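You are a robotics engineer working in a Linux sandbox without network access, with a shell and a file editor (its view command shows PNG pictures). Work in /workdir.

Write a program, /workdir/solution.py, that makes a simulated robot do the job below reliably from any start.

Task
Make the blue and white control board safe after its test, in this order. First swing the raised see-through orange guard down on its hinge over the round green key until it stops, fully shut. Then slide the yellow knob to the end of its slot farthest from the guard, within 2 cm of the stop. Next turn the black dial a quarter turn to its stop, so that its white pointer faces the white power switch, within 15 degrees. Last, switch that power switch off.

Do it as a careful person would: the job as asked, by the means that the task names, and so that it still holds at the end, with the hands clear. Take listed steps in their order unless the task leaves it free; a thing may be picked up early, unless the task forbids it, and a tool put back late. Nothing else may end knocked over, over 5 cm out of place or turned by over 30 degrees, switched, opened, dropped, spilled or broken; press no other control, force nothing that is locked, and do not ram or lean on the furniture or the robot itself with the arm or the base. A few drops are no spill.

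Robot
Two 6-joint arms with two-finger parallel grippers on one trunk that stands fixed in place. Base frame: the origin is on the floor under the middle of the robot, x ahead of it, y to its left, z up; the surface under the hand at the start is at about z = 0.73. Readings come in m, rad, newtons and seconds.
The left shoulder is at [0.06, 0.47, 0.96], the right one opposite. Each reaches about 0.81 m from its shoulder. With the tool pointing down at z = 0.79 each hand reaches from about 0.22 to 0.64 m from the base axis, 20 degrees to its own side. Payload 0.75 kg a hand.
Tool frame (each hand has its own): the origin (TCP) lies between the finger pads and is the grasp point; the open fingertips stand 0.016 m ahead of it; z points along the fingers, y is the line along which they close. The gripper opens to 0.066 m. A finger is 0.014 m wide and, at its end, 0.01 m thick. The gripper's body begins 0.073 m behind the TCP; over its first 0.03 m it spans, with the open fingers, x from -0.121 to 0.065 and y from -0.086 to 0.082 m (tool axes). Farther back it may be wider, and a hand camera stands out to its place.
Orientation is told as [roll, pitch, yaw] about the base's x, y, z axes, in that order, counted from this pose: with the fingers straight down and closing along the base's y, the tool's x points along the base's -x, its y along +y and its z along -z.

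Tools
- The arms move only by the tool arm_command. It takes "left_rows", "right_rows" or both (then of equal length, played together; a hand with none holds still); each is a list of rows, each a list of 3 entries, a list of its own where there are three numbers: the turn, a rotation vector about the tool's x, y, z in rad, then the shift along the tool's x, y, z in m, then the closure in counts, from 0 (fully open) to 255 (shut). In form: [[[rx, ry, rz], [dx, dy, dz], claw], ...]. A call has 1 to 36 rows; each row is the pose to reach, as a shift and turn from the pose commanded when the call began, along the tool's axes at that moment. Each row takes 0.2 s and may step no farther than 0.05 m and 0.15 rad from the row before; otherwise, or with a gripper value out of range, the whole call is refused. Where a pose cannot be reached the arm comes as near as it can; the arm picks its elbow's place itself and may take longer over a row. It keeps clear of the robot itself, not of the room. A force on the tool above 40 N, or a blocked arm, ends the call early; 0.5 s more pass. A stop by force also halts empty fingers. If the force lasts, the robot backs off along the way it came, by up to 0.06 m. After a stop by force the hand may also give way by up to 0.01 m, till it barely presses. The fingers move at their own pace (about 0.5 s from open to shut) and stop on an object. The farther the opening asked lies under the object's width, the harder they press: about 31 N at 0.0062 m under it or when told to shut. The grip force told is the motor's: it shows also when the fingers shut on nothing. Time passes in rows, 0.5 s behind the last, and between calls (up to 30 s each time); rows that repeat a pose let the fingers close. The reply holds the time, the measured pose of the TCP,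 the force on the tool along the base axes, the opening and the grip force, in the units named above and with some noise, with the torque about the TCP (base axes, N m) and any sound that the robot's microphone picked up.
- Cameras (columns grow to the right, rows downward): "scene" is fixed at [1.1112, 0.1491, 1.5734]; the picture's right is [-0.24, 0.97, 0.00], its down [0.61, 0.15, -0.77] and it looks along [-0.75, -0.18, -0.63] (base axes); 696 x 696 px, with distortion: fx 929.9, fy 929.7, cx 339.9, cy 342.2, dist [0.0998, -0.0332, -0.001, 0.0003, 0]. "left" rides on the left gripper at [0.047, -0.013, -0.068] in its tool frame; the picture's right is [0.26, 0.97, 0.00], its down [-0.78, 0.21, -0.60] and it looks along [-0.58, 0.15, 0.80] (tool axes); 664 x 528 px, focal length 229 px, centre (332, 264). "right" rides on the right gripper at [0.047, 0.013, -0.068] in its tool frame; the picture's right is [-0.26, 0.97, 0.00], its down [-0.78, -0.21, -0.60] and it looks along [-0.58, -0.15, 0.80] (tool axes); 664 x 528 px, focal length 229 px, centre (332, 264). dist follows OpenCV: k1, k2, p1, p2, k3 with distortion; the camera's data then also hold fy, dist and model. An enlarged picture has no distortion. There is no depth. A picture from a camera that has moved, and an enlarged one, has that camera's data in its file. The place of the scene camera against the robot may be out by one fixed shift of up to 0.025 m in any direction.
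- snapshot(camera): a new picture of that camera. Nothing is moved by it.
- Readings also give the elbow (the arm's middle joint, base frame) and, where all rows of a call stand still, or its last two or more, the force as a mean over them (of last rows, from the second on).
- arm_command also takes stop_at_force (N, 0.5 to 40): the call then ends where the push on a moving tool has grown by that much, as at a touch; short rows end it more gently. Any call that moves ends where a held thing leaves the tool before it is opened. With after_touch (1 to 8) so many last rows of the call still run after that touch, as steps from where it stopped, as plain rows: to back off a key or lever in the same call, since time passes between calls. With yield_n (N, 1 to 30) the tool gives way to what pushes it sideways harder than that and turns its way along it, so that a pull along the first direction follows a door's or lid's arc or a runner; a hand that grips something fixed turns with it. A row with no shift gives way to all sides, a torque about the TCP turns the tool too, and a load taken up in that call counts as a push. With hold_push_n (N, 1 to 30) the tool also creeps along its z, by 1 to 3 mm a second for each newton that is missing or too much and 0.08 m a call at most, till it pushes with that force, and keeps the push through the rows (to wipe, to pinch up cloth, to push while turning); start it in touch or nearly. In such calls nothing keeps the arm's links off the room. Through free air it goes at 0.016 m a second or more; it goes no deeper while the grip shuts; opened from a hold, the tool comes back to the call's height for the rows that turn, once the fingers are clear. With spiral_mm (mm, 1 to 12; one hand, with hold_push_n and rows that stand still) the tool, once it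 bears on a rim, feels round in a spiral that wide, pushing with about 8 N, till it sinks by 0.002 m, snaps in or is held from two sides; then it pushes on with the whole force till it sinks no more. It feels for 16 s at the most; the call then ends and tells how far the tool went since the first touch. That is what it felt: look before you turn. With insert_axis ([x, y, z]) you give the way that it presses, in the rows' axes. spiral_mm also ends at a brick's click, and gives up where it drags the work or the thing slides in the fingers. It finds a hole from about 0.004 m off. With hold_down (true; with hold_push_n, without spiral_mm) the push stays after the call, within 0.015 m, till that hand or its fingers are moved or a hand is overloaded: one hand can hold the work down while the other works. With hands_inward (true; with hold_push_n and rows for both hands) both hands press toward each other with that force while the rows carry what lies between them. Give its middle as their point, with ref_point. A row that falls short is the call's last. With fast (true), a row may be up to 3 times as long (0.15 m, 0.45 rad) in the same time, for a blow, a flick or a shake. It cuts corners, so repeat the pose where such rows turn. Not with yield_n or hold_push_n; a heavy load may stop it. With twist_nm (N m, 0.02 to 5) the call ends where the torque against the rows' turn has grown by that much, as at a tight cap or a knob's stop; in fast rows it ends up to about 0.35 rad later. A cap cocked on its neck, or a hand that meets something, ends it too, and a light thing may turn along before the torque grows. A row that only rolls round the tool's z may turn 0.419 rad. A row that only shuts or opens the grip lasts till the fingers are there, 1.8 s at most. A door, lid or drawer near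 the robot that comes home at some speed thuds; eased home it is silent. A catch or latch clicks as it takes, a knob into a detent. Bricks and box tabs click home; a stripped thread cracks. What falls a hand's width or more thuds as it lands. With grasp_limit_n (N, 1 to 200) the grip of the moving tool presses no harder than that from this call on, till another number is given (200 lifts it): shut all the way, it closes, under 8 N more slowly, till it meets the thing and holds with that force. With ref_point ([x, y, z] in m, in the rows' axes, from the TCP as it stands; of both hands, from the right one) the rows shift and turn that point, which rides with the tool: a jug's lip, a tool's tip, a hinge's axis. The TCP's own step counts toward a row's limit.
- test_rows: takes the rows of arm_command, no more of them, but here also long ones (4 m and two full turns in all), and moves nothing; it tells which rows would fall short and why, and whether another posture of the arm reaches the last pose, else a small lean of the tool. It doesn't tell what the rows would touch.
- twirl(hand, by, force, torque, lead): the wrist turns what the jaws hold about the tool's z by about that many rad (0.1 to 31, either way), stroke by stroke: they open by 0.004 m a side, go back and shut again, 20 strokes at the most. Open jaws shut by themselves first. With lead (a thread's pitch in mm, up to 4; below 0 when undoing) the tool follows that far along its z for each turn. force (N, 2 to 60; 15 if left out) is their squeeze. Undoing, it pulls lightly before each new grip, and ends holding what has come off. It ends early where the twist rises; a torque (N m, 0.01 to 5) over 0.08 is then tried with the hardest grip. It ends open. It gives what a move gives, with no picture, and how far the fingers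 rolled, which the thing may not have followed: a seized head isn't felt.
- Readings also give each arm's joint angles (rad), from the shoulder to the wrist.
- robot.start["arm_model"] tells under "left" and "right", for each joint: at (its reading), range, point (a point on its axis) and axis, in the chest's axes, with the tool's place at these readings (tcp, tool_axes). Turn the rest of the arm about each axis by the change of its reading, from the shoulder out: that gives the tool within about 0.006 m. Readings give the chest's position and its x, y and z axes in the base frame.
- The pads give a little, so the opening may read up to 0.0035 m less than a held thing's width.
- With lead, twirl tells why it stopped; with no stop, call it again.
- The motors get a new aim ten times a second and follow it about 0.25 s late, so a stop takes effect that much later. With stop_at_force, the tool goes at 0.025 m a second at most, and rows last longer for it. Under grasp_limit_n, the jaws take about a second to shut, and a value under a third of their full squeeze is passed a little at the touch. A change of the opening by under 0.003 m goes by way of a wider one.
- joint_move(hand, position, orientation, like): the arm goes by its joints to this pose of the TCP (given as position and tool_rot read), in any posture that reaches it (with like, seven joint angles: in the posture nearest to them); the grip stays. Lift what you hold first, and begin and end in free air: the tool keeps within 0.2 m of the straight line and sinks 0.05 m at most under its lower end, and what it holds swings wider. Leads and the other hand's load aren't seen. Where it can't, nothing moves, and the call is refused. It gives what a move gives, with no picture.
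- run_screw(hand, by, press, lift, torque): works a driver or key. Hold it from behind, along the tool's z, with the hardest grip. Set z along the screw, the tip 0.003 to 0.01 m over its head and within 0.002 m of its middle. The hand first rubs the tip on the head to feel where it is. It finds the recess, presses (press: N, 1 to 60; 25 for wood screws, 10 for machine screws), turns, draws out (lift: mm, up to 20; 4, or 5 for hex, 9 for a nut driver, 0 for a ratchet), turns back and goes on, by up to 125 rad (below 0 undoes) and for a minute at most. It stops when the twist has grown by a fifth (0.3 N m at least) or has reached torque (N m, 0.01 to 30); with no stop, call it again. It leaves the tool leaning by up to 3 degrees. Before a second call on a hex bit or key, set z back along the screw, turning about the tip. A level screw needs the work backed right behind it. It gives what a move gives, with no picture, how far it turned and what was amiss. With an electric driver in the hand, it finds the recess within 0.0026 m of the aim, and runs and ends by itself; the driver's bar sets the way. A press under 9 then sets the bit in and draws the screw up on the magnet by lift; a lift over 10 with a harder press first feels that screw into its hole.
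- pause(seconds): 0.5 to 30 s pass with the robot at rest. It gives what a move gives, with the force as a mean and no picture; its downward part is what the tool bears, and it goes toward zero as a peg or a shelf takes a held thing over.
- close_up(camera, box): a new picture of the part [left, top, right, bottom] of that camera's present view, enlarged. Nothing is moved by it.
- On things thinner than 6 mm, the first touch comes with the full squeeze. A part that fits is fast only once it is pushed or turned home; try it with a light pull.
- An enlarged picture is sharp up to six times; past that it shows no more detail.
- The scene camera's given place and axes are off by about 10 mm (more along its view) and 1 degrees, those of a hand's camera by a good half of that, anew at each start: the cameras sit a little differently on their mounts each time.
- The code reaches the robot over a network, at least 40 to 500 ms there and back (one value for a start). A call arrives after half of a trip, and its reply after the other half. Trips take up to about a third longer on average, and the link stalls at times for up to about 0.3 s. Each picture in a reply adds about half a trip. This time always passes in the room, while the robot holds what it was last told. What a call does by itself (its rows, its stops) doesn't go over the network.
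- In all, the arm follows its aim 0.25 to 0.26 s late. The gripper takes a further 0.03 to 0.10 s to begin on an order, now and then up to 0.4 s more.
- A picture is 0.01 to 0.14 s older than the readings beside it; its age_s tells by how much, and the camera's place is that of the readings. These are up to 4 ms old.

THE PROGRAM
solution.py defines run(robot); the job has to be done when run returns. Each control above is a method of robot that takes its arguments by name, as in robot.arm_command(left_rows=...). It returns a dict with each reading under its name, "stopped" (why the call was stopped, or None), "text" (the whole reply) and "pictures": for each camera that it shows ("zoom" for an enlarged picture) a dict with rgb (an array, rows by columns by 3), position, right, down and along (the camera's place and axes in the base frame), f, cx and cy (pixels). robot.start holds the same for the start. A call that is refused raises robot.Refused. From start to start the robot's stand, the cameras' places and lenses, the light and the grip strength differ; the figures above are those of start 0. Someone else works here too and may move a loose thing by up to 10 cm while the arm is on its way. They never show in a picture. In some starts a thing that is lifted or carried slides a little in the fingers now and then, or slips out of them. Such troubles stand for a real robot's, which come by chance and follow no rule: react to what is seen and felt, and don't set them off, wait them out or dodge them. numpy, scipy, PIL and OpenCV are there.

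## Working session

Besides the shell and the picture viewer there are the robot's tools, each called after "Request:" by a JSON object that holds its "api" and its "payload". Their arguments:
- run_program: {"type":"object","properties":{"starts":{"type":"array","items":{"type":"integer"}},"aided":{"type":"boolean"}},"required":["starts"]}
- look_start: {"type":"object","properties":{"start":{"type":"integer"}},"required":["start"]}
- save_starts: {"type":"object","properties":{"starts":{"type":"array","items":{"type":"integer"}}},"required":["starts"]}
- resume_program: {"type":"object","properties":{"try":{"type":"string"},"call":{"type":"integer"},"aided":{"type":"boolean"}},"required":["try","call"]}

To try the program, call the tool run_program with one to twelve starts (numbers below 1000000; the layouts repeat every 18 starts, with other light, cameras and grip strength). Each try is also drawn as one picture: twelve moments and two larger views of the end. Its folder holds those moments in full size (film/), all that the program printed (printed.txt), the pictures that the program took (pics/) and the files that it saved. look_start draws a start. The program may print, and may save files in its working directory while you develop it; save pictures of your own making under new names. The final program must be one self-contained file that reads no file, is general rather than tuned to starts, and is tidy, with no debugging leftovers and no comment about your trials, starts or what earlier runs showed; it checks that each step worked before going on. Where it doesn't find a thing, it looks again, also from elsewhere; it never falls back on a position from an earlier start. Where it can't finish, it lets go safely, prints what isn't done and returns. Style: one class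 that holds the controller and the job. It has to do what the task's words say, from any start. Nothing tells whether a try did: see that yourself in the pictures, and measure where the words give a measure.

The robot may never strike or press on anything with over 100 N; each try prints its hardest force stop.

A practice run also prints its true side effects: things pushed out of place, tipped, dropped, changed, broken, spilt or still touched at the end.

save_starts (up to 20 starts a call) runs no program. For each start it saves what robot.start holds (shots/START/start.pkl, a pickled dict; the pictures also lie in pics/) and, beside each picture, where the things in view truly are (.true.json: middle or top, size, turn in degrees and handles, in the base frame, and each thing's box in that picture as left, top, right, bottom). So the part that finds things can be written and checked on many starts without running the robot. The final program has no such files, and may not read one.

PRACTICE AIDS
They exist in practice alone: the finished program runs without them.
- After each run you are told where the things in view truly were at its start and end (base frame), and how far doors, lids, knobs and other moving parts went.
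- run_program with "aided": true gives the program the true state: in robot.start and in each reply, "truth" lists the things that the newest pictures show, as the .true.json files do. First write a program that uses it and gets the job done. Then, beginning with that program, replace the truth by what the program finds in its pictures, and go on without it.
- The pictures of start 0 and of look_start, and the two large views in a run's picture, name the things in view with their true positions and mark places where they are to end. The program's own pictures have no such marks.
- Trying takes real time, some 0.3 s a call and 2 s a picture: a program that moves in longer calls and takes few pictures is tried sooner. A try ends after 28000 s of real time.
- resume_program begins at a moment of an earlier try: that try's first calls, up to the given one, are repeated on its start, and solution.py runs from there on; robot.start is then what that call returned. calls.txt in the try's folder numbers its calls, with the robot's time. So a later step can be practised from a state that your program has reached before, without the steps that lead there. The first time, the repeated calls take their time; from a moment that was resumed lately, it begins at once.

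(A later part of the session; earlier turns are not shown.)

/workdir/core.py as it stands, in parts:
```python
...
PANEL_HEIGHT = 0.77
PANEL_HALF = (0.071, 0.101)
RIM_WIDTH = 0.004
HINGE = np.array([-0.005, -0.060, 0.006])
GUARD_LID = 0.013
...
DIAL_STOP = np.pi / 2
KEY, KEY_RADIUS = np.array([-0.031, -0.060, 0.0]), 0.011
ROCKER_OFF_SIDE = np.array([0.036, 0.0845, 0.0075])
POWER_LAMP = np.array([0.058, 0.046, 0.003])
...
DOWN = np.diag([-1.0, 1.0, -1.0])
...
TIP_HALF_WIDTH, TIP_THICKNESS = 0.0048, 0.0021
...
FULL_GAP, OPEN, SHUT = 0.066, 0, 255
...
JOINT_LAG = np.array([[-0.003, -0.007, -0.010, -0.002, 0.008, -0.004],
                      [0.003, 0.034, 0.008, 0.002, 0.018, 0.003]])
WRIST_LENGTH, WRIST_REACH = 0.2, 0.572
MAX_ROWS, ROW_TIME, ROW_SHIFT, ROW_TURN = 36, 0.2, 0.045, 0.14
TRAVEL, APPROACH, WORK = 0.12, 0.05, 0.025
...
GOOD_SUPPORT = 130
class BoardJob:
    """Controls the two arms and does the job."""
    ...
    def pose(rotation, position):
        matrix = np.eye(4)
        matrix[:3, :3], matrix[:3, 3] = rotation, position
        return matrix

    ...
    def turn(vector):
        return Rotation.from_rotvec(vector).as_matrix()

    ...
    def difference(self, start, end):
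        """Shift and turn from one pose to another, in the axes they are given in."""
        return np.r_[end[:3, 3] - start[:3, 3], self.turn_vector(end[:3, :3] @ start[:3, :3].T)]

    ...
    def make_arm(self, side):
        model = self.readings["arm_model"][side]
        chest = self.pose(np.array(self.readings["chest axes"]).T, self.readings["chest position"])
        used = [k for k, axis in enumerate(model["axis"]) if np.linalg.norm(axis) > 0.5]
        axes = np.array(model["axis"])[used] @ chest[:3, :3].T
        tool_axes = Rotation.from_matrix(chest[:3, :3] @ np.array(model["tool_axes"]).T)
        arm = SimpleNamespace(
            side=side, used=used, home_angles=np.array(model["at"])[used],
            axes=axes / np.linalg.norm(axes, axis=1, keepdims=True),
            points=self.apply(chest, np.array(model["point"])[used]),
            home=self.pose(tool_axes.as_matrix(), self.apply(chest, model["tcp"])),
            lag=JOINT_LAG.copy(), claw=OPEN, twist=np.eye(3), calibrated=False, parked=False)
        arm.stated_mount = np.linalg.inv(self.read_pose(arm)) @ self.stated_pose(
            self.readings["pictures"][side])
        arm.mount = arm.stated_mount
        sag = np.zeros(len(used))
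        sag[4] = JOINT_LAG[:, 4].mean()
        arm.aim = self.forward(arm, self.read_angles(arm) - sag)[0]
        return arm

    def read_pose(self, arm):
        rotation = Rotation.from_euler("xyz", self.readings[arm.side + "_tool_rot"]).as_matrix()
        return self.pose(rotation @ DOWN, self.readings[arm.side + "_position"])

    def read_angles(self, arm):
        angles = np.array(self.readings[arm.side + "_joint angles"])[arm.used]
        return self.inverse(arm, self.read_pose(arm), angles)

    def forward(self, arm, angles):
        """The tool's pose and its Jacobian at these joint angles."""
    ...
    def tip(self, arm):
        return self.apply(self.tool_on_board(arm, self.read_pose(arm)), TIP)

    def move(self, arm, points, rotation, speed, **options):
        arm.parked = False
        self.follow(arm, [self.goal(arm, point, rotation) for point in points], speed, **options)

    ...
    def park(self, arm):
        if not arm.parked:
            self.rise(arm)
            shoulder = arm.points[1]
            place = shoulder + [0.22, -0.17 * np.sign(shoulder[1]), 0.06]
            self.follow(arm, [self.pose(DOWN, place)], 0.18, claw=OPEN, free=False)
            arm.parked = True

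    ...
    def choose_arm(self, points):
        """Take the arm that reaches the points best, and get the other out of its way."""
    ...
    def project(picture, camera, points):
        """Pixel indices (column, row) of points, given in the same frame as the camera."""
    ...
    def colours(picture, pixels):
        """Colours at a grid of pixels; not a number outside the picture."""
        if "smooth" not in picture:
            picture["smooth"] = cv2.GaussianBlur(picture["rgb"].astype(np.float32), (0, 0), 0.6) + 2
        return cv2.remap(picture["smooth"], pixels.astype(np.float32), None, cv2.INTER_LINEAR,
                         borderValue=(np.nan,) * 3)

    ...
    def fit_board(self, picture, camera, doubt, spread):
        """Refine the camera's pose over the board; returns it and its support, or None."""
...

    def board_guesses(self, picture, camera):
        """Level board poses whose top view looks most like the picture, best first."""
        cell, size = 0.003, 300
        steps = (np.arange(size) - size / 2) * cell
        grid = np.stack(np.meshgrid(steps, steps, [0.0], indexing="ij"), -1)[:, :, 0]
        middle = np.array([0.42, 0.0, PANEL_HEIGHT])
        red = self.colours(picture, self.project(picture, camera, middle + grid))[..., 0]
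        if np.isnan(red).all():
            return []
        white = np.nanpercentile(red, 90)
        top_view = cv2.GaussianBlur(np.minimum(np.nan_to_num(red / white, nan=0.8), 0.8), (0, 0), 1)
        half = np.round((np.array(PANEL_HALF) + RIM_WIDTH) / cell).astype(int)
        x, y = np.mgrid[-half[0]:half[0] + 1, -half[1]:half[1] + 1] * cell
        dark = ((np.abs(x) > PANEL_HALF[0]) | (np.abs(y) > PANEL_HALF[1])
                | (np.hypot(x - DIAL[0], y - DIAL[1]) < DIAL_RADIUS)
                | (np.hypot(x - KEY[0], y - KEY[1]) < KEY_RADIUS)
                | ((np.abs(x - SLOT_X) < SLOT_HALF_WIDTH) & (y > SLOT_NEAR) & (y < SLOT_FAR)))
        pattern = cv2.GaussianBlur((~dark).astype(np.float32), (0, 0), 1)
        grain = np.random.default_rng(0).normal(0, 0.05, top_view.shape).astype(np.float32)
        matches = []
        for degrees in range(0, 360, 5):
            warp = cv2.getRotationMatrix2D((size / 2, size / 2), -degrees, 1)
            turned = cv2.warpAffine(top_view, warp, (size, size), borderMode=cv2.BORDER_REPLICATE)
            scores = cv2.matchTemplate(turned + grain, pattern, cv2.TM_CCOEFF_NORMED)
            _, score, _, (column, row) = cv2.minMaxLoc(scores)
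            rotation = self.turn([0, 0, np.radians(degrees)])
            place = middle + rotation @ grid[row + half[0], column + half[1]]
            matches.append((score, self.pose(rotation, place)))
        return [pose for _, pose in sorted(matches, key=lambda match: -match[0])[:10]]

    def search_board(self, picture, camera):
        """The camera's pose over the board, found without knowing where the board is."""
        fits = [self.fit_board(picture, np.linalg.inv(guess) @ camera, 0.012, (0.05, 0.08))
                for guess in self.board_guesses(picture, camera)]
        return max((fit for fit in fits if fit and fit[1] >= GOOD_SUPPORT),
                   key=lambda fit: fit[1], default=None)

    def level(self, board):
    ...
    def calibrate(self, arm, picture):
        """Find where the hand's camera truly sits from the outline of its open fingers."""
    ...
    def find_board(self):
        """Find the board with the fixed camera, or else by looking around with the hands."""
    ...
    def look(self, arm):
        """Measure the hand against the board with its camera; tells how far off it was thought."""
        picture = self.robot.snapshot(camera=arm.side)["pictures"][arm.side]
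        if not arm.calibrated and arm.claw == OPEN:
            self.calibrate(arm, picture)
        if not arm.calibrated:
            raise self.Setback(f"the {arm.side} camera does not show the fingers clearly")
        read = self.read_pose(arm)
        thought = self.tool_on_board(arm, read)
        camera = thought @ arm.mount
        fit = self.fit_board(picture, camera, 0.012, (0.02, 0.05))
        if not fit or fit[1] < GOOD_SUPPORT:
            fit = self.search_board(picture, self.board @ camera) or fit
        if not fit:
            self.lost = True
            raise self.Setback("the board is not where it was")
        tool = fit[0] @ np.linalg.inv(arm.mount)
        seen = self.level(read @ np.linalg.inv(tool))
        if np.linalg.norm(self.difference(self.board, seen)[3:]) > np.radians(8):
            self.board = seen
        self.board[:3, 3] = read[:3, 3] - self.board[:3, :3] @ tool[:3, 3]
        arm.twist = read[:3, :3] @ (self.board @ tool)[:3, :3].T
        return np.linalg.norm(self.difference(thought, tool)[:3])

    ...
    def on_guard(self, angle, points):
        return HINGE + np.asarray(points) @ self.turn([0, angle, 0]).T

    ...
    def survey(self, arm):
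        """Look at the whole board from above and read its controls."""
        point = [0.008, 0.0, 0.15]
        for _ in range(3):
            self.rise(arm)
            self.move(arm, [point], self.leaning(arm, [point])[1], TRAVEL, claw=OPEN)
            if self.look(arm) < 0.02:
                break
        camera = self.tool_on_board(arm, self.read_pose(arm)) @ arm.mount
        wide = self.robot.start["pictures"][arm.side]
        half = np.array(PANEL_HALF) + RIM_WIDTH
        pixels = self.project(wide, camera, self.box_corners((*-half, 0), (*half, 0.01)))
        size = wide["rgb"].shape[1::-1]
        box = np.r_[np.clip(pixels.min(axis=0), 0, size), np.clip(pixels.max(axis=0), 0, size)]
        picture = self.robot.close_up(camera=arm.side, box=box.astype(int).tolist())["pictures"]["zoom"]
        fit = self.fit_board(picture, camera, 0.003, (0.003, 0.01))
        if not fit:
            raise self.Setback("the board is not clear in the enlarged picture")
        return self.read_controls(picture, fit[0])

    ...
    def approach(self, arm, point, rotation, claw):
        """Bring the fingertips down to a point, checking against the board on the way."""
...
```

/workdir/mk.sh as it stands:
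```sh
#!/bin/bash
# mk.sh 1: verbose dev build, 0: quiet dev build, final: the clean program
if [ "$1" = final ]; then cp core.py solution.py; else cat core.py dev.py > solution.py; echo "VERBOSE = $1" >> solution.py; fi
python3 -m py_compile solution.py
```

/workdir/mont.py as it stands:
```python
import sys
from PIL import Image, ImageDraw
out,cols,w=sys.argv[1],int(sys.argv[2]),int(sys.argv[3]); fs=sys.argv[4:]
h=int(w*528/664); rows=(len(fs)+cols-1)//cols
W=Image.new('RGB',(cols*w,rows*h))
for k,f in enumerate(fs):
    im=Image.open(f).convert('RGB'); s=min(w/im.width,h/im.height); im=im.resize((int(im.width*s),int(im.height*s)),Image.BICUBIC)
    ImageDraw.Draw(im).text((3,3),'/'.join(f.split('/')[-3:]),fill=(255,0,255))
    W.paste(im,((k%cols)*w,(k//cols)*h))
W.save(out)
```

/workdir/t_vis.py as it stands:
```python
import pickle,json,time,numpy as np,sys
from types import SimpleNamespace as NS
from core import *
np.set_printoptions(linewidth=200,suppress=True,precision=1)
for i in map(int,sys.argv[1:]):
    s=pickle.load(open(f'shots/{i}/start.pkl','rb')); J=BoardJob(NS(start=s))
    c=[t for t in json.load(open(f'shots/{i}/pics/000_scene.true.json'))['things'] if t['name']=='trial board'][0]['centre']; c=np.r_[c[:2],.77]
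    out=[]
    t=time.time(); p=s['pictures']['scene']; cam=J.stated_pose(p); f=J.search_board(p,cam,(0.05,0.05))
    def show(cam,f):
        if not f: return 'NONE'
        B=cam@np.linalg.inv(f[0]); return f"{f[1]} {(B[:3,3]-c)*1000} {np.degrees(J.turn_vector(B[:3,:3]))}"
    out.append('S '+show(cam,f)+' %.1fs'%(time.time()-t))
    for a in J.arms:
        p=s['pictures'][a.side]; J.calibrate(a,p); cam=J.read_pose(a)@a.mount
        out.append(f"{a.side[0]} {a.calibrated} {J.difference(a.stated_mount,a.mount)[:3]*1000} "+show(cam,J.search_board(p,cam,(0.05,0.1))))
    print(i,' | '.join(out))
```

Request:
{"api": "run_program", "payload": {"starts": [1], "aided": true}}

```text
start 1: the program crashed; ended at 6 s after 4 calls; force stops 0; side effects: none; picture: runs/006_start1/film.png
truly, at the start (base frame, m): test key guard middle [0.369, -0.081, 0.8], turned to 105.0 degrees (shut 0.0, open 105.0); trial board slider middle [0.32, -0.006, 0.779], slid to 0.07 (shut 0.0, open 0.07); trial board dial middle [0.389, -0.013, 0.78], turned to 90.0 degrees (shut 0.0, open 180.0); trial board power switch middle [0.395, 0.054, 0.774], turned to 9.0 degrees (shut -9.0, open 9.0); test key middle [0.328, -0.081, 0.775], slid to -0.0 (shut 0.0, open 0.003); trial board middle [0.359, -0.021, 0.753], turned -90.0 degrees
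truly, at the end (base frame, m): test key guard middle [0.369, -0.081, 0.8], turned to 105.0 degrees (shut 0.0, open 105.0); trial board slider middle [0.32, -0.006, 0.779], slid to 0.07 (shut 0.0, open 0.07); trial board dial middle [0.389, -0.013, 0.78], turned to 90.0 degrees (shut 0.0, open 180.0); trial board power switch middle [0.395, 0.054, 0.774], turned to 9.0 degrees (shut -9.0, open 9.0); test key middle [0.328, -0.081, 0.775], slid to -0.0 (shut 0.0, open 0.003); trial board middle [0.359, -0.021, 0.753], turned -90.0 degrees
truly, parts that move: test key guard turns from 0 (shut) to 105 (open) degrees: 105 at the start, 105 to 105 on the way, 105 at the end; trial board slider slides from 0 (shut) to 70 (open) mm: 70 at the start, 70 to 70 on the way, 70 at the end; trial board dial turns from 0 (shut) to 180 (open) degrees: 90 at the start, 90 to 90 on the way, 90 at the end; trial board power switch turns from -9 (shut) to 9 (open) degrees: 9 at the start, 9 to 9 on the way, 9 at the end; test key slides from 0 (shut) to 3 (open) mm: -0 at the start, -0 to -0 on the way, -0 at the end
2 3s l tip [-109.   339.3  237.8] err [-2.5  1.8  6.9] F [ 8.7 -8.7  2.5] el 1.98 gap 65.8
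3 6s r tip [  6.   -3.4 149.7] err [-1.9 -3.3 -0.3] F [-17.8 -20.1  -4.3] el 0.89 gap 66.0
lag [[[-3, -15, -4, -2, 7, -4], [3, 31, 23, 2, 18, 3]], [[-3, -7, -10, -2, 8, -4], [3, 34, 8, 2, 18, 3]]]
Traceback (most recent call last):
  File "solution.py", line 689, in run
    try: J.run()
         ~~~~~^^
  File "solution.py", line 639, in run
    state = self.survey(arm)
  File "solution.py", line 542, in survey
    if self.look(arm) < 0.02:
       ~~~~~~~~~^^^^^
  File "solution.py", line 678, in g
    r = f(*a, **k); after(r, *a, **k); return r
  File "solution.py", line 475, in look
    raise self.Setback("the board is not where it was")
<run_path>.BoardJob.Setback: the board is not where it was
```

```bash
cd /workdir; ls runs/006_start1/pics; cat > t1.py <<'E'
import pickle,numpy as np,sys,time
from types import SimpleNamespace as NS
from core import *
np.set_printoptions(linewidth=200,suppress=True,precision=1)
s,log,reads=pickle.load(open('runs/006_start1/log.pkl','rb'))
J=BoardJob(NS(start=s)); a=J.arms[0]; B=J.pose(np.eye(3),[.359,-.021,.77])
for n,k,r in log: J.readings.update(r)
p=r['pictures']['right']; J.calibrate(a,p); print(J.difference(a.stated_mount,a.mount)*1000)
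cam=J.read_pose(a)@a.mount
for d in (0.012,0.02,0.03):
    f=J.fit_board(p,np.linalg.inv(B)@cam,d,(0.02,0.05)); print(f and f[1])
for g in J.board_guesses(p,cam):
    f=J.fit_board(p,np.linalg.inv(g)@cam,0.012,(0.05,0.08)); print(J.difference(B,g)*[1000,1000,1000,57,57,57],f and f[1])
E
python3 t1.py; python3 mont.py m.png 1 664 runs/006_start1/pics/005_right.png
```

```text
000_left.json
000_left.png
000_right.json
000_right.png
000_scene.json
000_scene.png
001_scene.json
001_scene.png
005_right.json
005_right.png
[-4.3  1.4  4.5 -1.8 -0.7  6.6]
161
161
161
[202. -42.   0.   0.   0.   0.] None
[172.  -15.    0.   -0.   -0.  -89.5] None
[172.  -15.    0.    0.    0.   89.5] None
[205.  -60.    0.    0.    0.  179.1] None
[172.   -8.4   0.    0.    0.  -84.6] None
[172.5 -14.4   0.    0.    0.   94.5] None
[204.  -29.7   0.    0.    0.    5. ] None
[171.7  -2.5   0.    0.    0.  109.4] None
[168.9  -3.6   0.    0.    0.  -69.6] None
[174.8   1.8   0.    0.    0.  104.5] None
```

View /workdir/m.png

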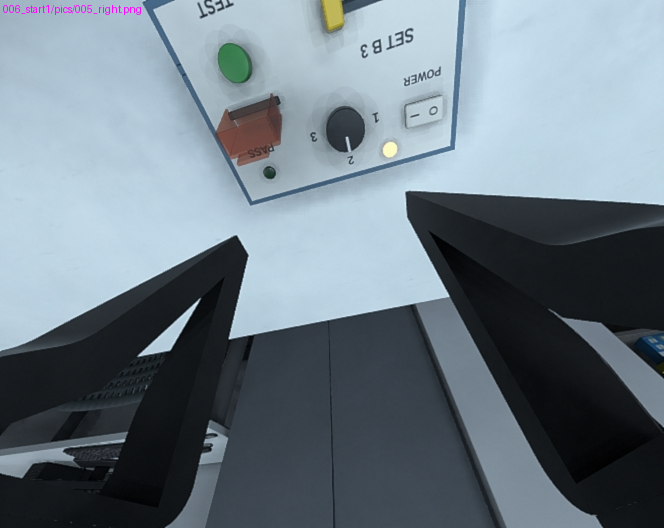

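```bash
cd /workdir; python3 - <<'E'
s=open('core.py').read()
a=s.index('    def board_guesses'); b=s.index('    def search_board')
s=s[:a]+'''    def board_guesses(self, picture, camera):
        """Level board poses whose rim best matches the blue in a top view of the picture."""
        cell, size = 0.003, 300
        steps = (np.arange(2 * size) - size + 0.5) * cell / 2
        grid = np.stack(np.meshgrid(steps, steps, [0.0], indexing="ij"), -1)[:, :, 0]
        middle = np.array([0.42, 0.0, PANEL_HEIGHT])
        top_view = self.colours(picture, self.project(picture, camera, middle + grid))
        if np.isnan(top_view).all():
            return []
        red, _, blue = np.moveaxis(top_view / np.nanpercentile(top_view, 90, axis=(0, 1)), -1, 0)
        bluish = cv2.dilate(np.float32((blue > 1.2 * red) & (blue > 0.25)), np.ones((3, 3)))
        bluish = cv2.GaussianBlur(cv2.resize(bluish, (size, size), interpolation=cv2.INTER_AREA),
                                  (0, 0), 1)
        half = np.round((np.array(PANEL_HALF) + RIM_WIDTH / 2) / cell).astype(int)
        rim = np.pad(np.zeros(2 * half - 1), 1, constant_values=1)
        inside = np.pad(np.ones(2 * half - 5), 3)
        pattern = np.float32(rim / rim.sum() - 2 * inside / inside.sum())
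        matches = []
        for degrees in range(-90, 90, 4):
            warp = cv2.getRotationMatrix2D((size / 2, size / 2), -degrees, 1)
            scores = cv2.matchTemplate(cv2.warpAffine(bluish, warp, (size, size)), pattern, cv2.TM_CCORR)
            _, score, _, (column, row) = cv2.minMaxLoc(scores)
            place = grid[2 * (row + half[0]), 2 * (column + half[1])]
            angle = np.radians(degrees)
            matches.append((score, angle, middle + self.turn([0, 0, angle]) @ place))
        return [self.pose(self.turn([0, 0, angle + flip]), place)
                for _, angle, place in sorted(matches, key=lambda match: -match[0])[:5]
                for flip in (0, np.pi)]

'''+s[b:]
s=s.replace('''        fit = self.fit_board(picture, camera, 0.012, (0.02, 0.05))
        if not fit or fit[1] < GOOD_SUPPORT:
            fit = self.search_board(picture, self.board @ camera) or fit
''','''        fit = self.best_fit([self.fit_board(picture, camera, doubt, (2 * doubt, 0.05))
                             for doubt in (0.008, 0.02, 0.045)])
        if not fit or fit[1] < GOOD_SUPPORT:
            fit = self.best_fit([fit, self.search_board(picture, self.board @ camera)])
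''')
s=s.replace('''        fits = [self.fit_board(picture, np.linalg.inv(guess) @ camera, 0.012, (0.05, 0.08))
                for guess in self.board_guesses(picture, camera)]
        return max((fit for fit in fits if fit and fit[1] >= GOOD_SUPPORT),
                   key=lambda fit: fit[1], default=None)
''','''        fit = self.best_fit([self.fit_board(picture, np.linalg.inv(guess) @ camera, 0.015, (0.05, 0.08))
                             for guess in self.board_guesses(picture, camera)])
        return fit if fit and fit[1] >= GOOD_SUPPORT else None

    @staticmethod
    def best_fit(fits):
        return max(filter(None, fits), key=lambda fit: fit[1], default=None)
''')
s=s.replace("point = [0.008, 0.0, 0.15]","point = [-0.02, 0.0, 0.15]")
s=s.replace("KEY, KEY_RADIUS = np.array([-0.031, -0.060, 0.0]), 0.011\n","")
open('core.py','w').write(s)
E
sed -i 's/,(0.05,0.05))/)/; s/,(0.05,0.1))/)/' t_vis.py; python3 t1.py | tail -10 | head -4;  python3 t_vis.py $(seq 0 17) | sed 's/True \[[^]]*\]//g'; ./mk.sh 1
```

```text
[-6.4 -4.6  0.   0.   0.   2. ] 161
[  -6.4   -4.6    0.    -0.    -0.  -177.1] None
[-8.2 -5.9  0.   0.   0.  -2. ] 161
[ -8.2  -5.9   0.    0.    0.  177.1] None
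0 S 244 [-24.2  24.5  16.1] [-0.3  0.4 -0.9] 0.9s | r  136 [16.  -2.8 -1.2] [-0.7 -1.1  0.5] | l  NONE
1 S 230 [ 27.3 -15.4   3.6] [0.2 0.  0.7] 0.8s | r  212 [-11.5  -3.8  -5.7] [-0.3  2.6  0.7] | l  165 [ -4.9  10.9 -11.9] [ 2.5 -0.4 -2.2]
2 S 237 [-33.9  11.5  -9.9] [-0.4  0.5 -1.4] 0.9s | r  192 [ -4.3 -11.6  -7.2] [-2.4  1.1  2.9] | l  221 [-8.3 -9.7  5.7] [-2.8  2.1  0.6]
3 S 241 [  9.1 -11.  -26.4] [-0.3  1.7 -0.5] 0.9s | r  158 [ -0.4 -17.5  -8.8] [-1.1  1.3 -1.3] | l  NONE
4 S 238 [-33.1  -2.3  -6.7] [-0.  -0.   0.2] 0.9s | r  182 [10.7  1.8 -3.6] [ 0.6 -1.7 -1. ] | l  179 [-5.5 -0.4 -5.4] [-0.8  1.5  0.8]
5 S 240 [10.4 -4.7 -9.6] [-0.4  0.2  1. ] 0.8s | r  169 [2.7 5.1 1.7] [ 0.6  0.2 -2.9] | l  213 [-11.1 -22.7   6. ] [-4.3  1.5  0.1]
6 S 207 [-3.7  4.6 -4.6] [-0.2 -0.8 -0. ] 0.8s | r  197 [ 5.9 -6.2 -5.7] [-1.7 -1.4  1.8] | l  151 [-16.4   5.2 -14.1] [-0.3  3.5  0.4]
7 S 236 [  2.7  31.2 -10.3] [ 1.1 -0.8 -0.2] 0.9s | r  187 [-7.5  8.9  1.9] [ 3.1  3.1 -4.8] | l  199 [ 18.4  32.6 -13.8] [ 4.5 -1.5 -1.6]
8 S 239 [ -3.9  33.3 -19.8] [ 0.7  0.2 -1.3] 1.0s | r  178 [-9.5 10.6  1.9] [ 2.4  2.2 -0.7] | l  156 [ -0.9 -11.2  -1.2] [-1.8  0.8  1. ]
9 S 240 [-18.9   6.4  -0.6] [-0.7 -0.1  0.5] 1.0s | r  234 [-7.5 -1.1 -3.5] [0.2 1.2 2.1] | l  223 [-15.4 -14.9   4.2] [-3.5  2.1 -0.7]
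10 S 240 [ -7.2   0.7 -22.8] [-0.   1.7  0.8] 0.9s | r  194 [ 6.3 10.3  2.9] [ 1.9 -0.5 -1.3] | l  160 [-3.4  1.9 -2.2] [-1.7  2.3  2.5]
11 S 232 [-16.1  17.4  11.1] [0.6 0.9 0.5] 0.9s | r  216 [-0.7 14.2  1.4] [ 2.3 -0.  -0.4] | l  195 [  3.1  21.2 -15.3] [ 2.8 -0.3 -1.2]
12 S 195 [15.6 15.2  2. ] [ 1.1 -0.3 -0.1] 0.9s | r  177 [11.  10.1  3.9] [-0.4 -3.1  0.8] | l  149 [ -0.1 -26.1  14.4] [-4.9  1.2  4.6]
13 S 231 [24.5 11.3 10. ] [ 0.2 -0.8 -0. ] 0.9s | r  152 [-2.4 11.3 -2.2] [ 5.3  0.9 -1.8] | l  186 [-18.8 -30.2   4. ] [-3.7  1.  -2.7]
14 S 232 [ 0.1  2.8 15.9] [-0.1  0.1  0.2] 0.8s | r  237 [  0.9  -6.8 -10.3] [-2.2 -1.5  3. ] | l  157 [-4.3 -6.5 -2.3] [-2.2  1.9  2.8]
15 S 240 [11.6  7.6  5.1] [-0.1 -0.4  0.4] 0.8s | r  202 [11.3 -9.7 -9.8] [-1.4 -0.6 -2.2] | l  179 [-9.2 -0.2 -5.2] [-0.1  1.1 -2. ]
16 S 241 [-2.8  6.3 11.2] [-0.4  0.3  0.4] 0.9s | r  160 [ 6.4  4.9 -1.5] [ 1.1 -0.1 -3.2] | l  234 [ -1.8 -10.3   1.3] [-1.5 -1.1 -1.3]
17 S 232 [ 17.2 -19.7   3.3] [-0.3  0.1  0.6] 0.7s | r  188 [-37.4   4.8 -12.8] [ 2.6  6.7 -0.4] | l  171 [-1.   6.4 -7.4] [ 0.7  0.6 -0.5]
```

Request:
{"api": "run_program", "payload": {"starts": [1], "aided": true}}

```text
start 1: the program ran to its end; ended at 99 s after 58 calls; force stops 0; side effects: none; picture: runs/007_start1/film.png
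truly, at the start (base frame, m): test key guard middle [0.369, -0.081, 0.8], turned to 105.0 degrees (shut 0.0, open 105.0); trial board slider middle [0.32, -0.006, 0.779], slid to 0.07 (shut 0.0, open 0.07); trial board dial middle [0.389, -0.013, 0.78], turned to 90.0 degrees (shut 0.0, open 180.0); trial board power switch middle [0.395, 0.054, 0.774], turned to 9.0 degrees (shut -9.0, open 9.0); test key middle [0.328, -0.081, 0.775], slid to -0.0 (shut 0.0, open 0.003); trial board middle [0.359, -0.021, 0.753], turned -90.0 degrees
truly, at the end (base frame, m): test key guard middle [0.325, -0.078, 0.784], turned to -0.0 degrees (shut 0.0, open 105.0); trial board slider middle [0.318, 0.067, 0.779], slid to 0.0 (shut 0.0, open 0.07); trial board dial middle [0.387, -0.01, 0.78], turned to 0.0 degrees (shut 0.0, open 180.0); trial board power switch middle [0.393, 0.057, 0.774], turned to -9.0 degrees (shut -9.0, open 9.0); test key middle [0.326, -0.078, 0.775], slid to -0.0 (shut 0.0, open 0.003); trial board middle [0.357, -0.018, 0.753], turned -90.0 degrees
truly, parts that move: test key guard turns from 0 (shut) to 105 (open) degrees: 105 at the start, -0 to 105 on the way, -0 at the end; trial board slider slides from 0 (shut) to 70 (open) mm: 70 at the start, -0 to 70 on the way, 0 at the end; trial board dial turns from 0 (shut) to 180 (open) degrees: 90 at the start, -0 to 90 on the way, 0 at the end; trial board power switch turns from -9 (shut) to 9 (open) degrees: 9 at the start, -9 to 9 on the way, -9 at the end; test key slides from 0 (shut) to 3 (open) mm: -0 at the start, -0 to -0 on the way, -0 at the end
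62.5  18.6] err [1.2 0.2 1.5] F [-8.5 15.9  1.9] el 1.45 gap 0.0
27 45s l tip [-38.9  59.6 104. ] err [-0.9 -2.8  3.9] F [-0.4  1.6 -8.4] el 1.37 gap 0.0
28 47s l tip [-19.4  -1.1 149.7] err [ 0.7 -1.1 -0.4] F [-13.2  23.4  -5.8] el 0.85 gap 66.2
29   look off 1.7
30 STATE 2.0 85.0 0.6 True {'lamp': [1.8799999952316284, 1.6200000047683716, 0.9399999976158142]} true [-0.0, 0.0, 90.0, 9.0]
31 50s l tip [-81.3 313.4 249.2] err [-0.7 -2.  10.3] F [ 9.  -9.4  1.1] el 1.97 gap 66.2
32 54s r tip [28.3  7.7 99.4] err [-1.6 -0.3 -0.6] F [-19.4 -26.   -4. ] el 0.74 gap 65.8
33   look off 7.5
34 56s r tip [29.3  8.2 29.1] err [-0.7  0.1  0.1] F [4.9 5.3 5.7] el 0.91 gap 65.8
35   look off 0.8
36 59s r tip [29.6  7.4  6.6] err [-0.3 -0.6 -0.4] F [-0.2  1.   4.5] el 0.92 gap 65.8
   TEXT 38 ['heard: click']
38 68s r tip [30.2  5.8  3.8] err [ 0.3 -2.  -3.3] F [-18.5 -23.1  -0.2] el 0.93 gap 31.5
40 73s r tip [29.3  5.7 99.6] err [-0.8 -0.2 -0.4] F [-2.7 -3.6 -9.3] el 0.81 gap 66.1
41 77s r tip [-17.    1.4 152.6] err [2.9 1.3 2.7] F [15.9 22.8  0.2] el 0.95 gap 66.1
42   look off 1.5
43 STATE 3.0 85.0 88.6 True {'lamp': [1.8200000524520874, 1.5800000429153442, 0.9300000071525574]} true [-0.0, 0.0, 0.0, 9.0]
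44 80s r tip [ -83.  -277.4  245.9] err [ 2.8 -0.1 10.5] F [10.1  9.4  3.5] el 1.96 gap 66.1
45 83s l tip [ 34.1  85.  101.1] err [-1.8  0.5  1. ] F [-13.4  17.4  -1.7] el 1.10 gap 66.2
46   look off 5.0
47 86s l tip [36.6 84.9 25.6] err [0.6 0.5 0.1] F [ 1.4 -1.7  4.9] el 1.20 gap 0.0
48   look off 1.4
49 88s l tip [36.4 84.9 23.9] err [ 0.4  0.5 -1.6] F [-13.1  16.9   1.4] el 1.18 gap 0.0
50 88s l tip [35.5 83.1 26.3] err [-0.6 -1.4  0.8] F [-4.6  7.7 -3.6] el 1.18 gap 0.0
51 90s l tip [35.8 83.3 26.5] err [-0.3 -1.2  1. ] F [ 3.5 -2.8 -2.3] el 1.18 gap 0.0
52 90s l tip [36.2 83.9 26.4] err [ 0.2 -0.5  0.9] F [ 1.8 -4.6 -3. ] el 1.18 gap 0.0
   TEXT 53 ['heard: click']
53 92s l tip [38.4 85.3  8. ] err [2.3 0.9 6.5] F [ 3.4 -1.7 11.2] el 1.19 gap 0.0
54 94s l tip [ 39.1  83.3 102. ] err [ 0.6 -1.9  1.9] F [-0.7  1.9 -8.3] el 1.09 gap 0.0
55 96s l tip [-19.6  -1.8 150.2] err [ 0.3 -1.7  0.2] F [-12.4  24.1  -5.3] el 0.83 gap 66.1
56   look off 2.5
57 STATE 1.0 85.0 88.6 False {'lamp': [0.6399999856948853, 0.4399999976158142, 0.20000000298023224]} true [-0.0, 0.0, 0.0, -9.0]
58 100s l tip [-77.4 315.5 251.3] err [ 1.8 -0.5 12.5] F [10.4 -8.7  1.7] el 1.96 gap 66.1
lag [[[-4, -19, 9, 1, 0, -6], [1, 27, 25, 4, 3, -1]], [[-2, -11, 8, -2, 2, -1], [4, 31, 16, 1, 7, 1]]]
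```

```bash
cd /workdir; head -32 runs/007_start1/printed.txt | cut -c1-170; python3 mont.py m.png 3 600 runs/007_start1/pics/*zoom.png
```

```text
2 3s l tip [-109.   339.2  238.2] err [-2.4  1.7  7.2] F [ 8.7 -8.7  2.5] el 1.98 gap 65.8
3 5s r tip [-19.8  -0.4 150.3] err [ 0.2 -0.4  0.3] F [-15.4 -19.7  -4.4] el 0.96 gap 66.0
4   look off 28.8
5 8s r tip [-19.9  -1.3 149. ] err [ 0.  -1.3 -1. ] F [17.1 22.9  2.7] el 1.00 gap 66.0
6   look off 0.9
7 STATE 104.0 15.0 -0.2 True {'lamp': [1.840000033378601, 1.6399999856948853, 0.9599999785423279]} true [105.0, 0.07, 90.0, 9.0]
8 10s r tip [ 42.1 -60.1 100.4] err [ 0.2 -0.2  0.5] F [2.1 4.7 5.9] el 1.16 gap 66.0
9   look off 1.8
10 13s r tip [ 41.8 -59.3  47.8] err [-0.   0.6  0.8] F [3.7 3.8 5.5] el 1.23 gap 0.2
11   look off 0.8
   TEXT 12 ['heard: thud']
12 20s r tip [-40.1 -58.8  21.3] err [0.8 1.2 5.3] F [ 7.1  7.8 14.8] el 1.55 gap 0.2
13 22s r tip [-41.9 -59.4 101.8] err [-1.8 -0.6  2. ] F [-2.  -2.4 -9.6] el 1.48 gap 0.2
14 23s r tip [-21.1  -0.5 146.7] err [-1.1 -0.5 -3.3] F [-13.4 -21.4  -5.4] el 1.01 gap 65.8
15   look off 2.1
16 STATE 2.0 15.0 -0.5 True {'lamp': [1.7999999523162842, 1.600000023841858, 0.9399999976158142]} true [-0.0, 0.07, 90.0, 9.0]
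17 27s r tip [ -85.2 -273.6  247. ] err [ 2.5  0.4 11.8] F [10.1  9.4  3.2] el 1.95 gap 65.8
18 31s l tip [-39.3  -4.1  99.3] err [-0.2  1.3 -0.7] F [-11.1  23.5  -3.7] el 0.91 gap 65.8
19   look off 6.3
20 34s l tip [-40.9  -3.4  26.8] err [-1.7  1.9 -3.2] F [ 1.8 -1.9  4.1] el 1.01 gap 0.0
21   look off 3.5
22 35s l tip [-38.8  -6.   31.6] err [ 0.3 -0.6  1.6] F [ 11.3 -23.7  -2.9] el 1.05 gap 0.0
23 36s l tip [-39.5  -4.3  29.9] err [-0.3  1.1 -0.1] F [ 3.4 -7.6  3.6] el 1.06 gap 0.0
24 38s l tip [-39.7  -3.9   7.8] err [-0.4  1.5 -0.2] F [ 0.9 -1.5  5.8] el 1.07 gap 0.0
25 42s l tip [-39.2  70.5  13.1] err [ 0.  -5.   5.1] F [  8.7 -19.3  -6.6] el 1.50 gap 0.0
26 43s l tip [-38.   62.5  18.6] err [1.2 0.2 1.5] F [-8.5 15.9  1.9] el 1.45 gap 0.0
27 45s l tip [-38.9  59.6 104. ] err [-0.9 -2.8  3.9] F [-0.4  1.6 -8.4] el 1.37 gap 0.0
28 47s l tip [-19.4  -1.1 149.7] err [ 0.7 -1.1 -0.4] F [-13.2  23.4  -5.8] el 0.85 gap 66.2
29   look off 1.7
30 STATE 2.0 85.0 0.6 True {'lamp': [1.8799999952316284, 1.6200000047683716, 0.9399999976158142]} true [-0.0, 0.0, 90.0, 9.0]
31 50s l tip [-81.3 313.4 249.2] err [-0.7 -2.  10.3] F [ 9.  -9.4  1.1] el 1.97 gap 66.2
32 54s r tip [28.3  7.7 99.4] err [-1.6 -0.3 -0.6] F [-19.4 -26.   -4. ] el 0.74 gap 65.8
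```

View /workdir/runs/007_start1/film.png

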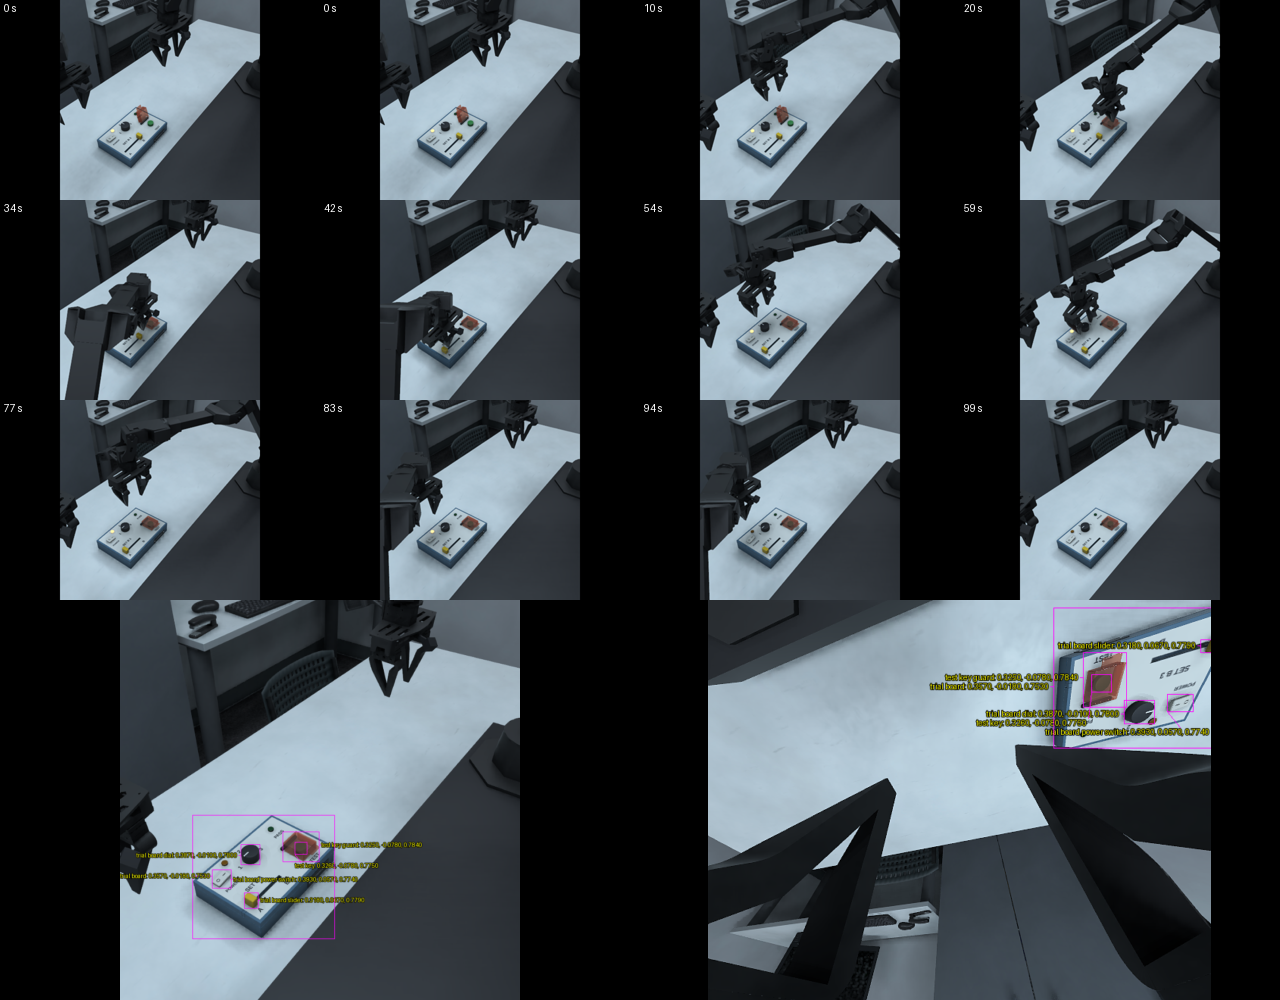

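View /workdir/m.png

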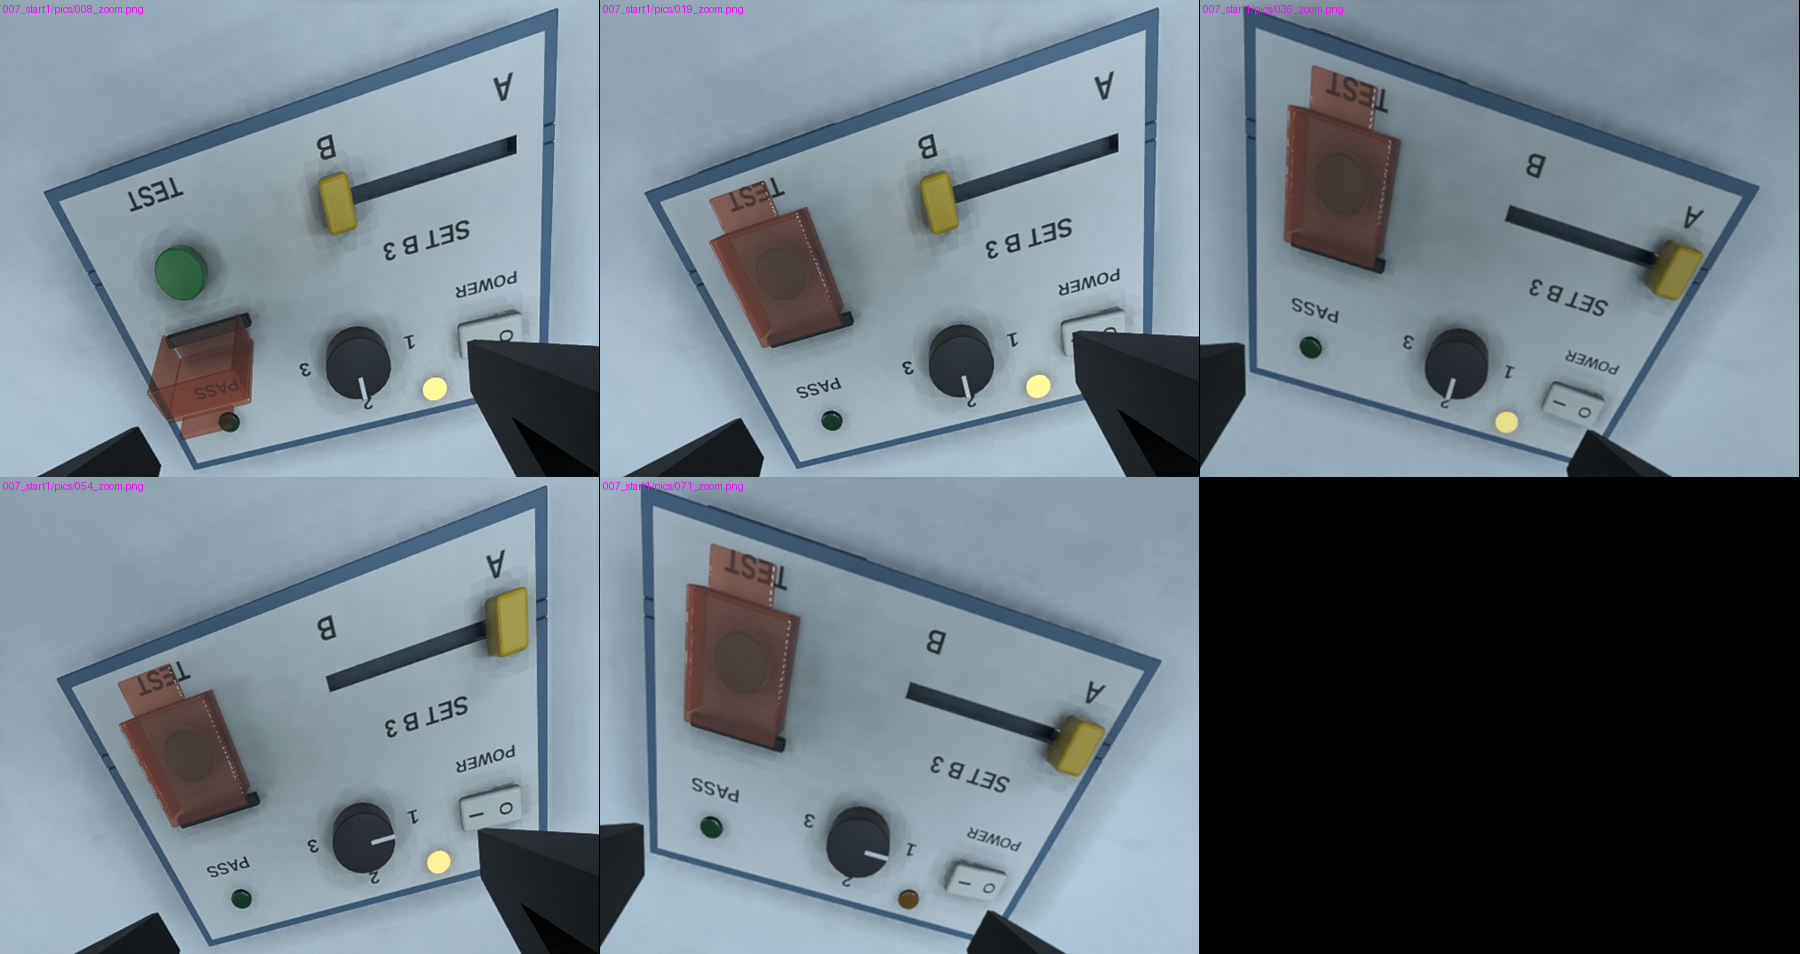

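```bash
cd /workdir; python3 - <<'E'
s=open('core.py').read()
s=s.replace('''        sag = np.zeros(len(used))
        sag[4] = JOINT_LAG[:, 4].mean()
        arm.aim = self.forward(arm, self.read_angles(arm) - sag)[0]
''','''        arm.aim = self.forward(arm, self.read_angles(arm) - START_SAG)[0]
        arm.aim[:3, 3] = self.read_pose(arm)[:3, 3]
''').replace("WRIST_LENGTH, WRIST_REACH = 0.2, 0.572","START_SAG = np.array([0, 0, 0, 0, 0.012, 0])\nWRIST_LENGTH, WRIST_REACH = 0.2, 0.562")
open('core.py','w').write(s)
E
cat core.py > solution.py; cat >> solution.py <<'E'

def run(robot):
    np.set_printoptions(linewidth=200, suppress=True, precision=1)
    J=BoardJob(robot); J.find_board(); arm=J.choose_arm([HINGE]); J.survey(arm)
    def rep(tag):
        t=J.tip(arm); J.look(arm); print(tag,'read',t*1000,'seen',J.tip(arm)*1000,np.array(J.readings[arm.side+'_force']))
    def truth():
        r=robot.snapshot(camera='scene'); t=r['truth']; t=t if isinstance(t,list) else t['things']
        return [(x.get('now'),x['centre']) for x in t if 'guard' in x['name']]
    R=DOWN
    J.approach(arm,np.array([0.0,-0.02,0.03]),R,SHUT)
    for z in (0.004,0.001,-0.002,-0.005): J.move(arm,[[0.0,-0.02,z]],R,WORK,free=False); rep('panel %.0f'%(z*1000))
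    for z in (0.014,0.006):
        J.move(arm,[[0.0,-0.025,z],[0.03,-0.025,z]],R,WORK,free=False); rep('pre')
        for y in (-0.017,-0.012,-0.008): J.move(arm,[[0.03,y,z]],R,WORK,free=False); rep('dial y %.0f'%(y*1000))
        J.move(arm,[[0.03,-0.025,z],[0.0,-0.025,z]],R,WORK,free=False)
    J.move(arm,[[-0.005,0.008,0.010]],R,WORK,free=False)
    for x in (0.005,0.009,0.013): J.move(arm,[[x,0.008,0.010]],R,WORK,free=False); rep('dial x %.0f'%(x*1000))
    J.move(arm,[[-0.005,0.008,0.015]],R,WORK,free=False)
    def touch(angle, clearance=0.0):
        radius = np.interp(angle, (0.3, 1.4), (0.036, 0.050))
        return (J.on_guard(angle, [-radius, 0, GUARD_LID + clearance]) + [TIP_HALF_WIDTH * np.sin(angle), 0, 0])
    J.approach(arm,touch(np.radians(105),0.018),R,SHUT)
    for a in (115,110,105,100,95,90,85,80,70,60,50,40,30):
        J.move(arm,[touch(np.radians(a))],R,WORK,free=False); print(a,J.tip(arm)*1000,truth(),[l for l in J.readings['text'].split('\n') if 'heard' in l])
    J.park(arm)
E
```

```text
(no output)
```

Request:
{"api": "run_program", "payload": {"starts": [0], "aided": true}}

```text
start 0: the program crashed; ended at 40 s after 32 calls; force stops 0; side effects: none; picture: runs/008_start0/film.png
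truly, at the start (base frame, m): test key guard middle [0.469, -0.131, 0.8], turned to 105.0 degrees (shut 0.0, open 105.0); trial board slider middle [0.42, -0.056, 0.779], slid to 0.07 (shut 0.0, open 0.07); trial board dial middle [0.489, -0.063, 0.78], turned to 90.0 degrees (shut 0.0, open 180.0); trial board power switch middle [0.495, 0.004, 0.774], turned to 9.0 degrees (shut -9.0, open 9.0); trial board middle [0.459, -0.071, 0.753], turned -90.0 degrees; test key middle [0.428, -0.131, 0.775], slid to -0.0 (shut 0.0, open 0.003)
truly, at the end (base frame, m): test key guard middle [0.449, -0.132, 0.804], turned to 60.4 degrees (shut 0.0, open 105.0); trial board slider middle [0.421, -0.057, 0.779], slid to 0.07 (shut 0.0, open 0.07); trial board dial middle [0.49, -0.064, 0.78], turned to 90.1 degrees (shut 0.0, open 180.0); trial board power switch middle [0.495, 0.003, 0.774], turned to 9.0 degrees (shut -9.0, open 9.0); trial board middle [0.46, -0.072, 0.753], turned -89.0 degrees; test key middle [0.429, -0.132, 0.775], slid to -0.0 (shut 0.0, open 0.003)
truly, parts that move: test key guard turns from 0 (shut) to 105 (open) degrees: 105 at the start, 60.4 to 105 on the way, 60.4 at the end; trial board slider slides from 0 (shut) to 70 (open) mm: 70 at the start, 70 to 70 on the way, 70 at the end; trial board dial turns from 0 (shut) to 180 (open) degrees: 90 at the start, 87.2 to 90.1 on the way, 90.1 at the end; trial board power switch turns from -9 (shut) to 9 (open) degrees: 9 at the start, 9 to 9 on the way, 9 at the end; test key slides from 0 (shut) to 3 (open) mm: -0 at the start, -0 to -0 on the way, -0 at the end
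panel 4 read [  1.9 -17.8  14.8] seen [  2.1 -18.3  15.4] [ 5.2  6.9 16.2]
panel 1 read [  2.1 -17.    4.2] seen [  2.4 -16.6   4.1] [-8.7 -7.4  4.2]
panel -2 read [  1.8 -16.3   1.3] seen [  1.8 -16.5   1.2] [12.4 13.1  8.5]
panel -5 read [  1.8 -16.4   1.1] seen [  1.8 -16.5   1.2] [11.8 12.3 13.7]
pre read [ 29.5 -23.1  14.4] seen [ 29.8 -18.9  14.5] [-22.5 -19.7   1.9]
dial y -17 read [ 31.2 -17.9  13.8] seen [ 31.6 -17.9  13.8] [-21.9 -21.7   2. ]
dial y -12 read [ 32.9 -15.6  14.6] seen [ 32.7 -15.7  14.5] [-12.9 -14.2   4.3]
dial y -8 read [ 34.1 -12.2  15.1] seen [ 33.1 -15.9  15.2] [-23.1 -25.1   2.1]
Traceback (most recent call last):
  File "solution.py", line 667, in run
    J.move(arm,[[0.0,-0.025,z],[0.03,-0.025,z]],R,WORK,free=False); rep('pre')
                                                                    ~~~^^^^^^^
  File "solution.py", line 659, in rep
    t=J.tip(arm); J.look(arm); print(tag,'read',t*1000,'seen',J.tip(arm)*1000,np.array(J.readings[arm.side+'_force']))
                  ~~~~~~^^^^^
  File "solution.py", line 477, in look
    raise self.Setback("the board is not where it was")
<run_path>.BoardJob.Setback: the board is not where it was
```

```bash
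cd /workdir; python3 mont.py m.png 3 500 $(ls runs/008_start0/pics/*right.png | tail -3); python3 - <<'E'
s=open('/workdir/solution.py').read()
a=s.index("    J.approach(arm,np.array([0.0,-0.02,0.03]),R,SHUT)"); b=s.index("    def touch(angle, clearance=0.0):",a); c=s.index("    J.park(arm)",b)
probe='''    J.move(arm,[touch(0.3),touch(0)],R,WORK,free=False); print(truth())
    J.approach(arm,np.array([-0.005,0.008,0.03]),R,SHUT)
    for z in (0.001,-0.004): J.move(arm,[[-0.005,0.008,z]],R,WORK,free=False); rep('panel %.0f'%(z*1000))
    for z in (0.015,0.006):
        J.move(arm,[[-0.003,0.008,z]],R,WORK,free=False)
        for x in (0.008,0.012): J.move(arm,[[x,0.008,z]],R,WORK,free=False); rep('dial x %.0f'%(x*1000))
    for z in (0.016,0.010,0.005):
        J.move(arm,[[-0.003,0.008,0.03],[0.03,-0.025,0.03],[0.03,-0.025,z]] if z>0.015 else [[0.03,-0.025,z]],R,WORK,free=False)
        for y in (-0.014,-0.010): J.move(arm,[[0.03,y,z]],R,WORK,free=False); rep('dial y %.0f'%(y*1000))
'''
s=s[:a]+s[b:c]+probe+s[c:]
s=s.replace("t=J.tip(arm); J.look(arm); print","t=J.tip(arm)\n        try: J.look(arm)\n        except J.Setback: tag+=' BLIND'\n        print")
open('/workdir/solution.py','w').write(s)
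E
```

```text
(no output)
```

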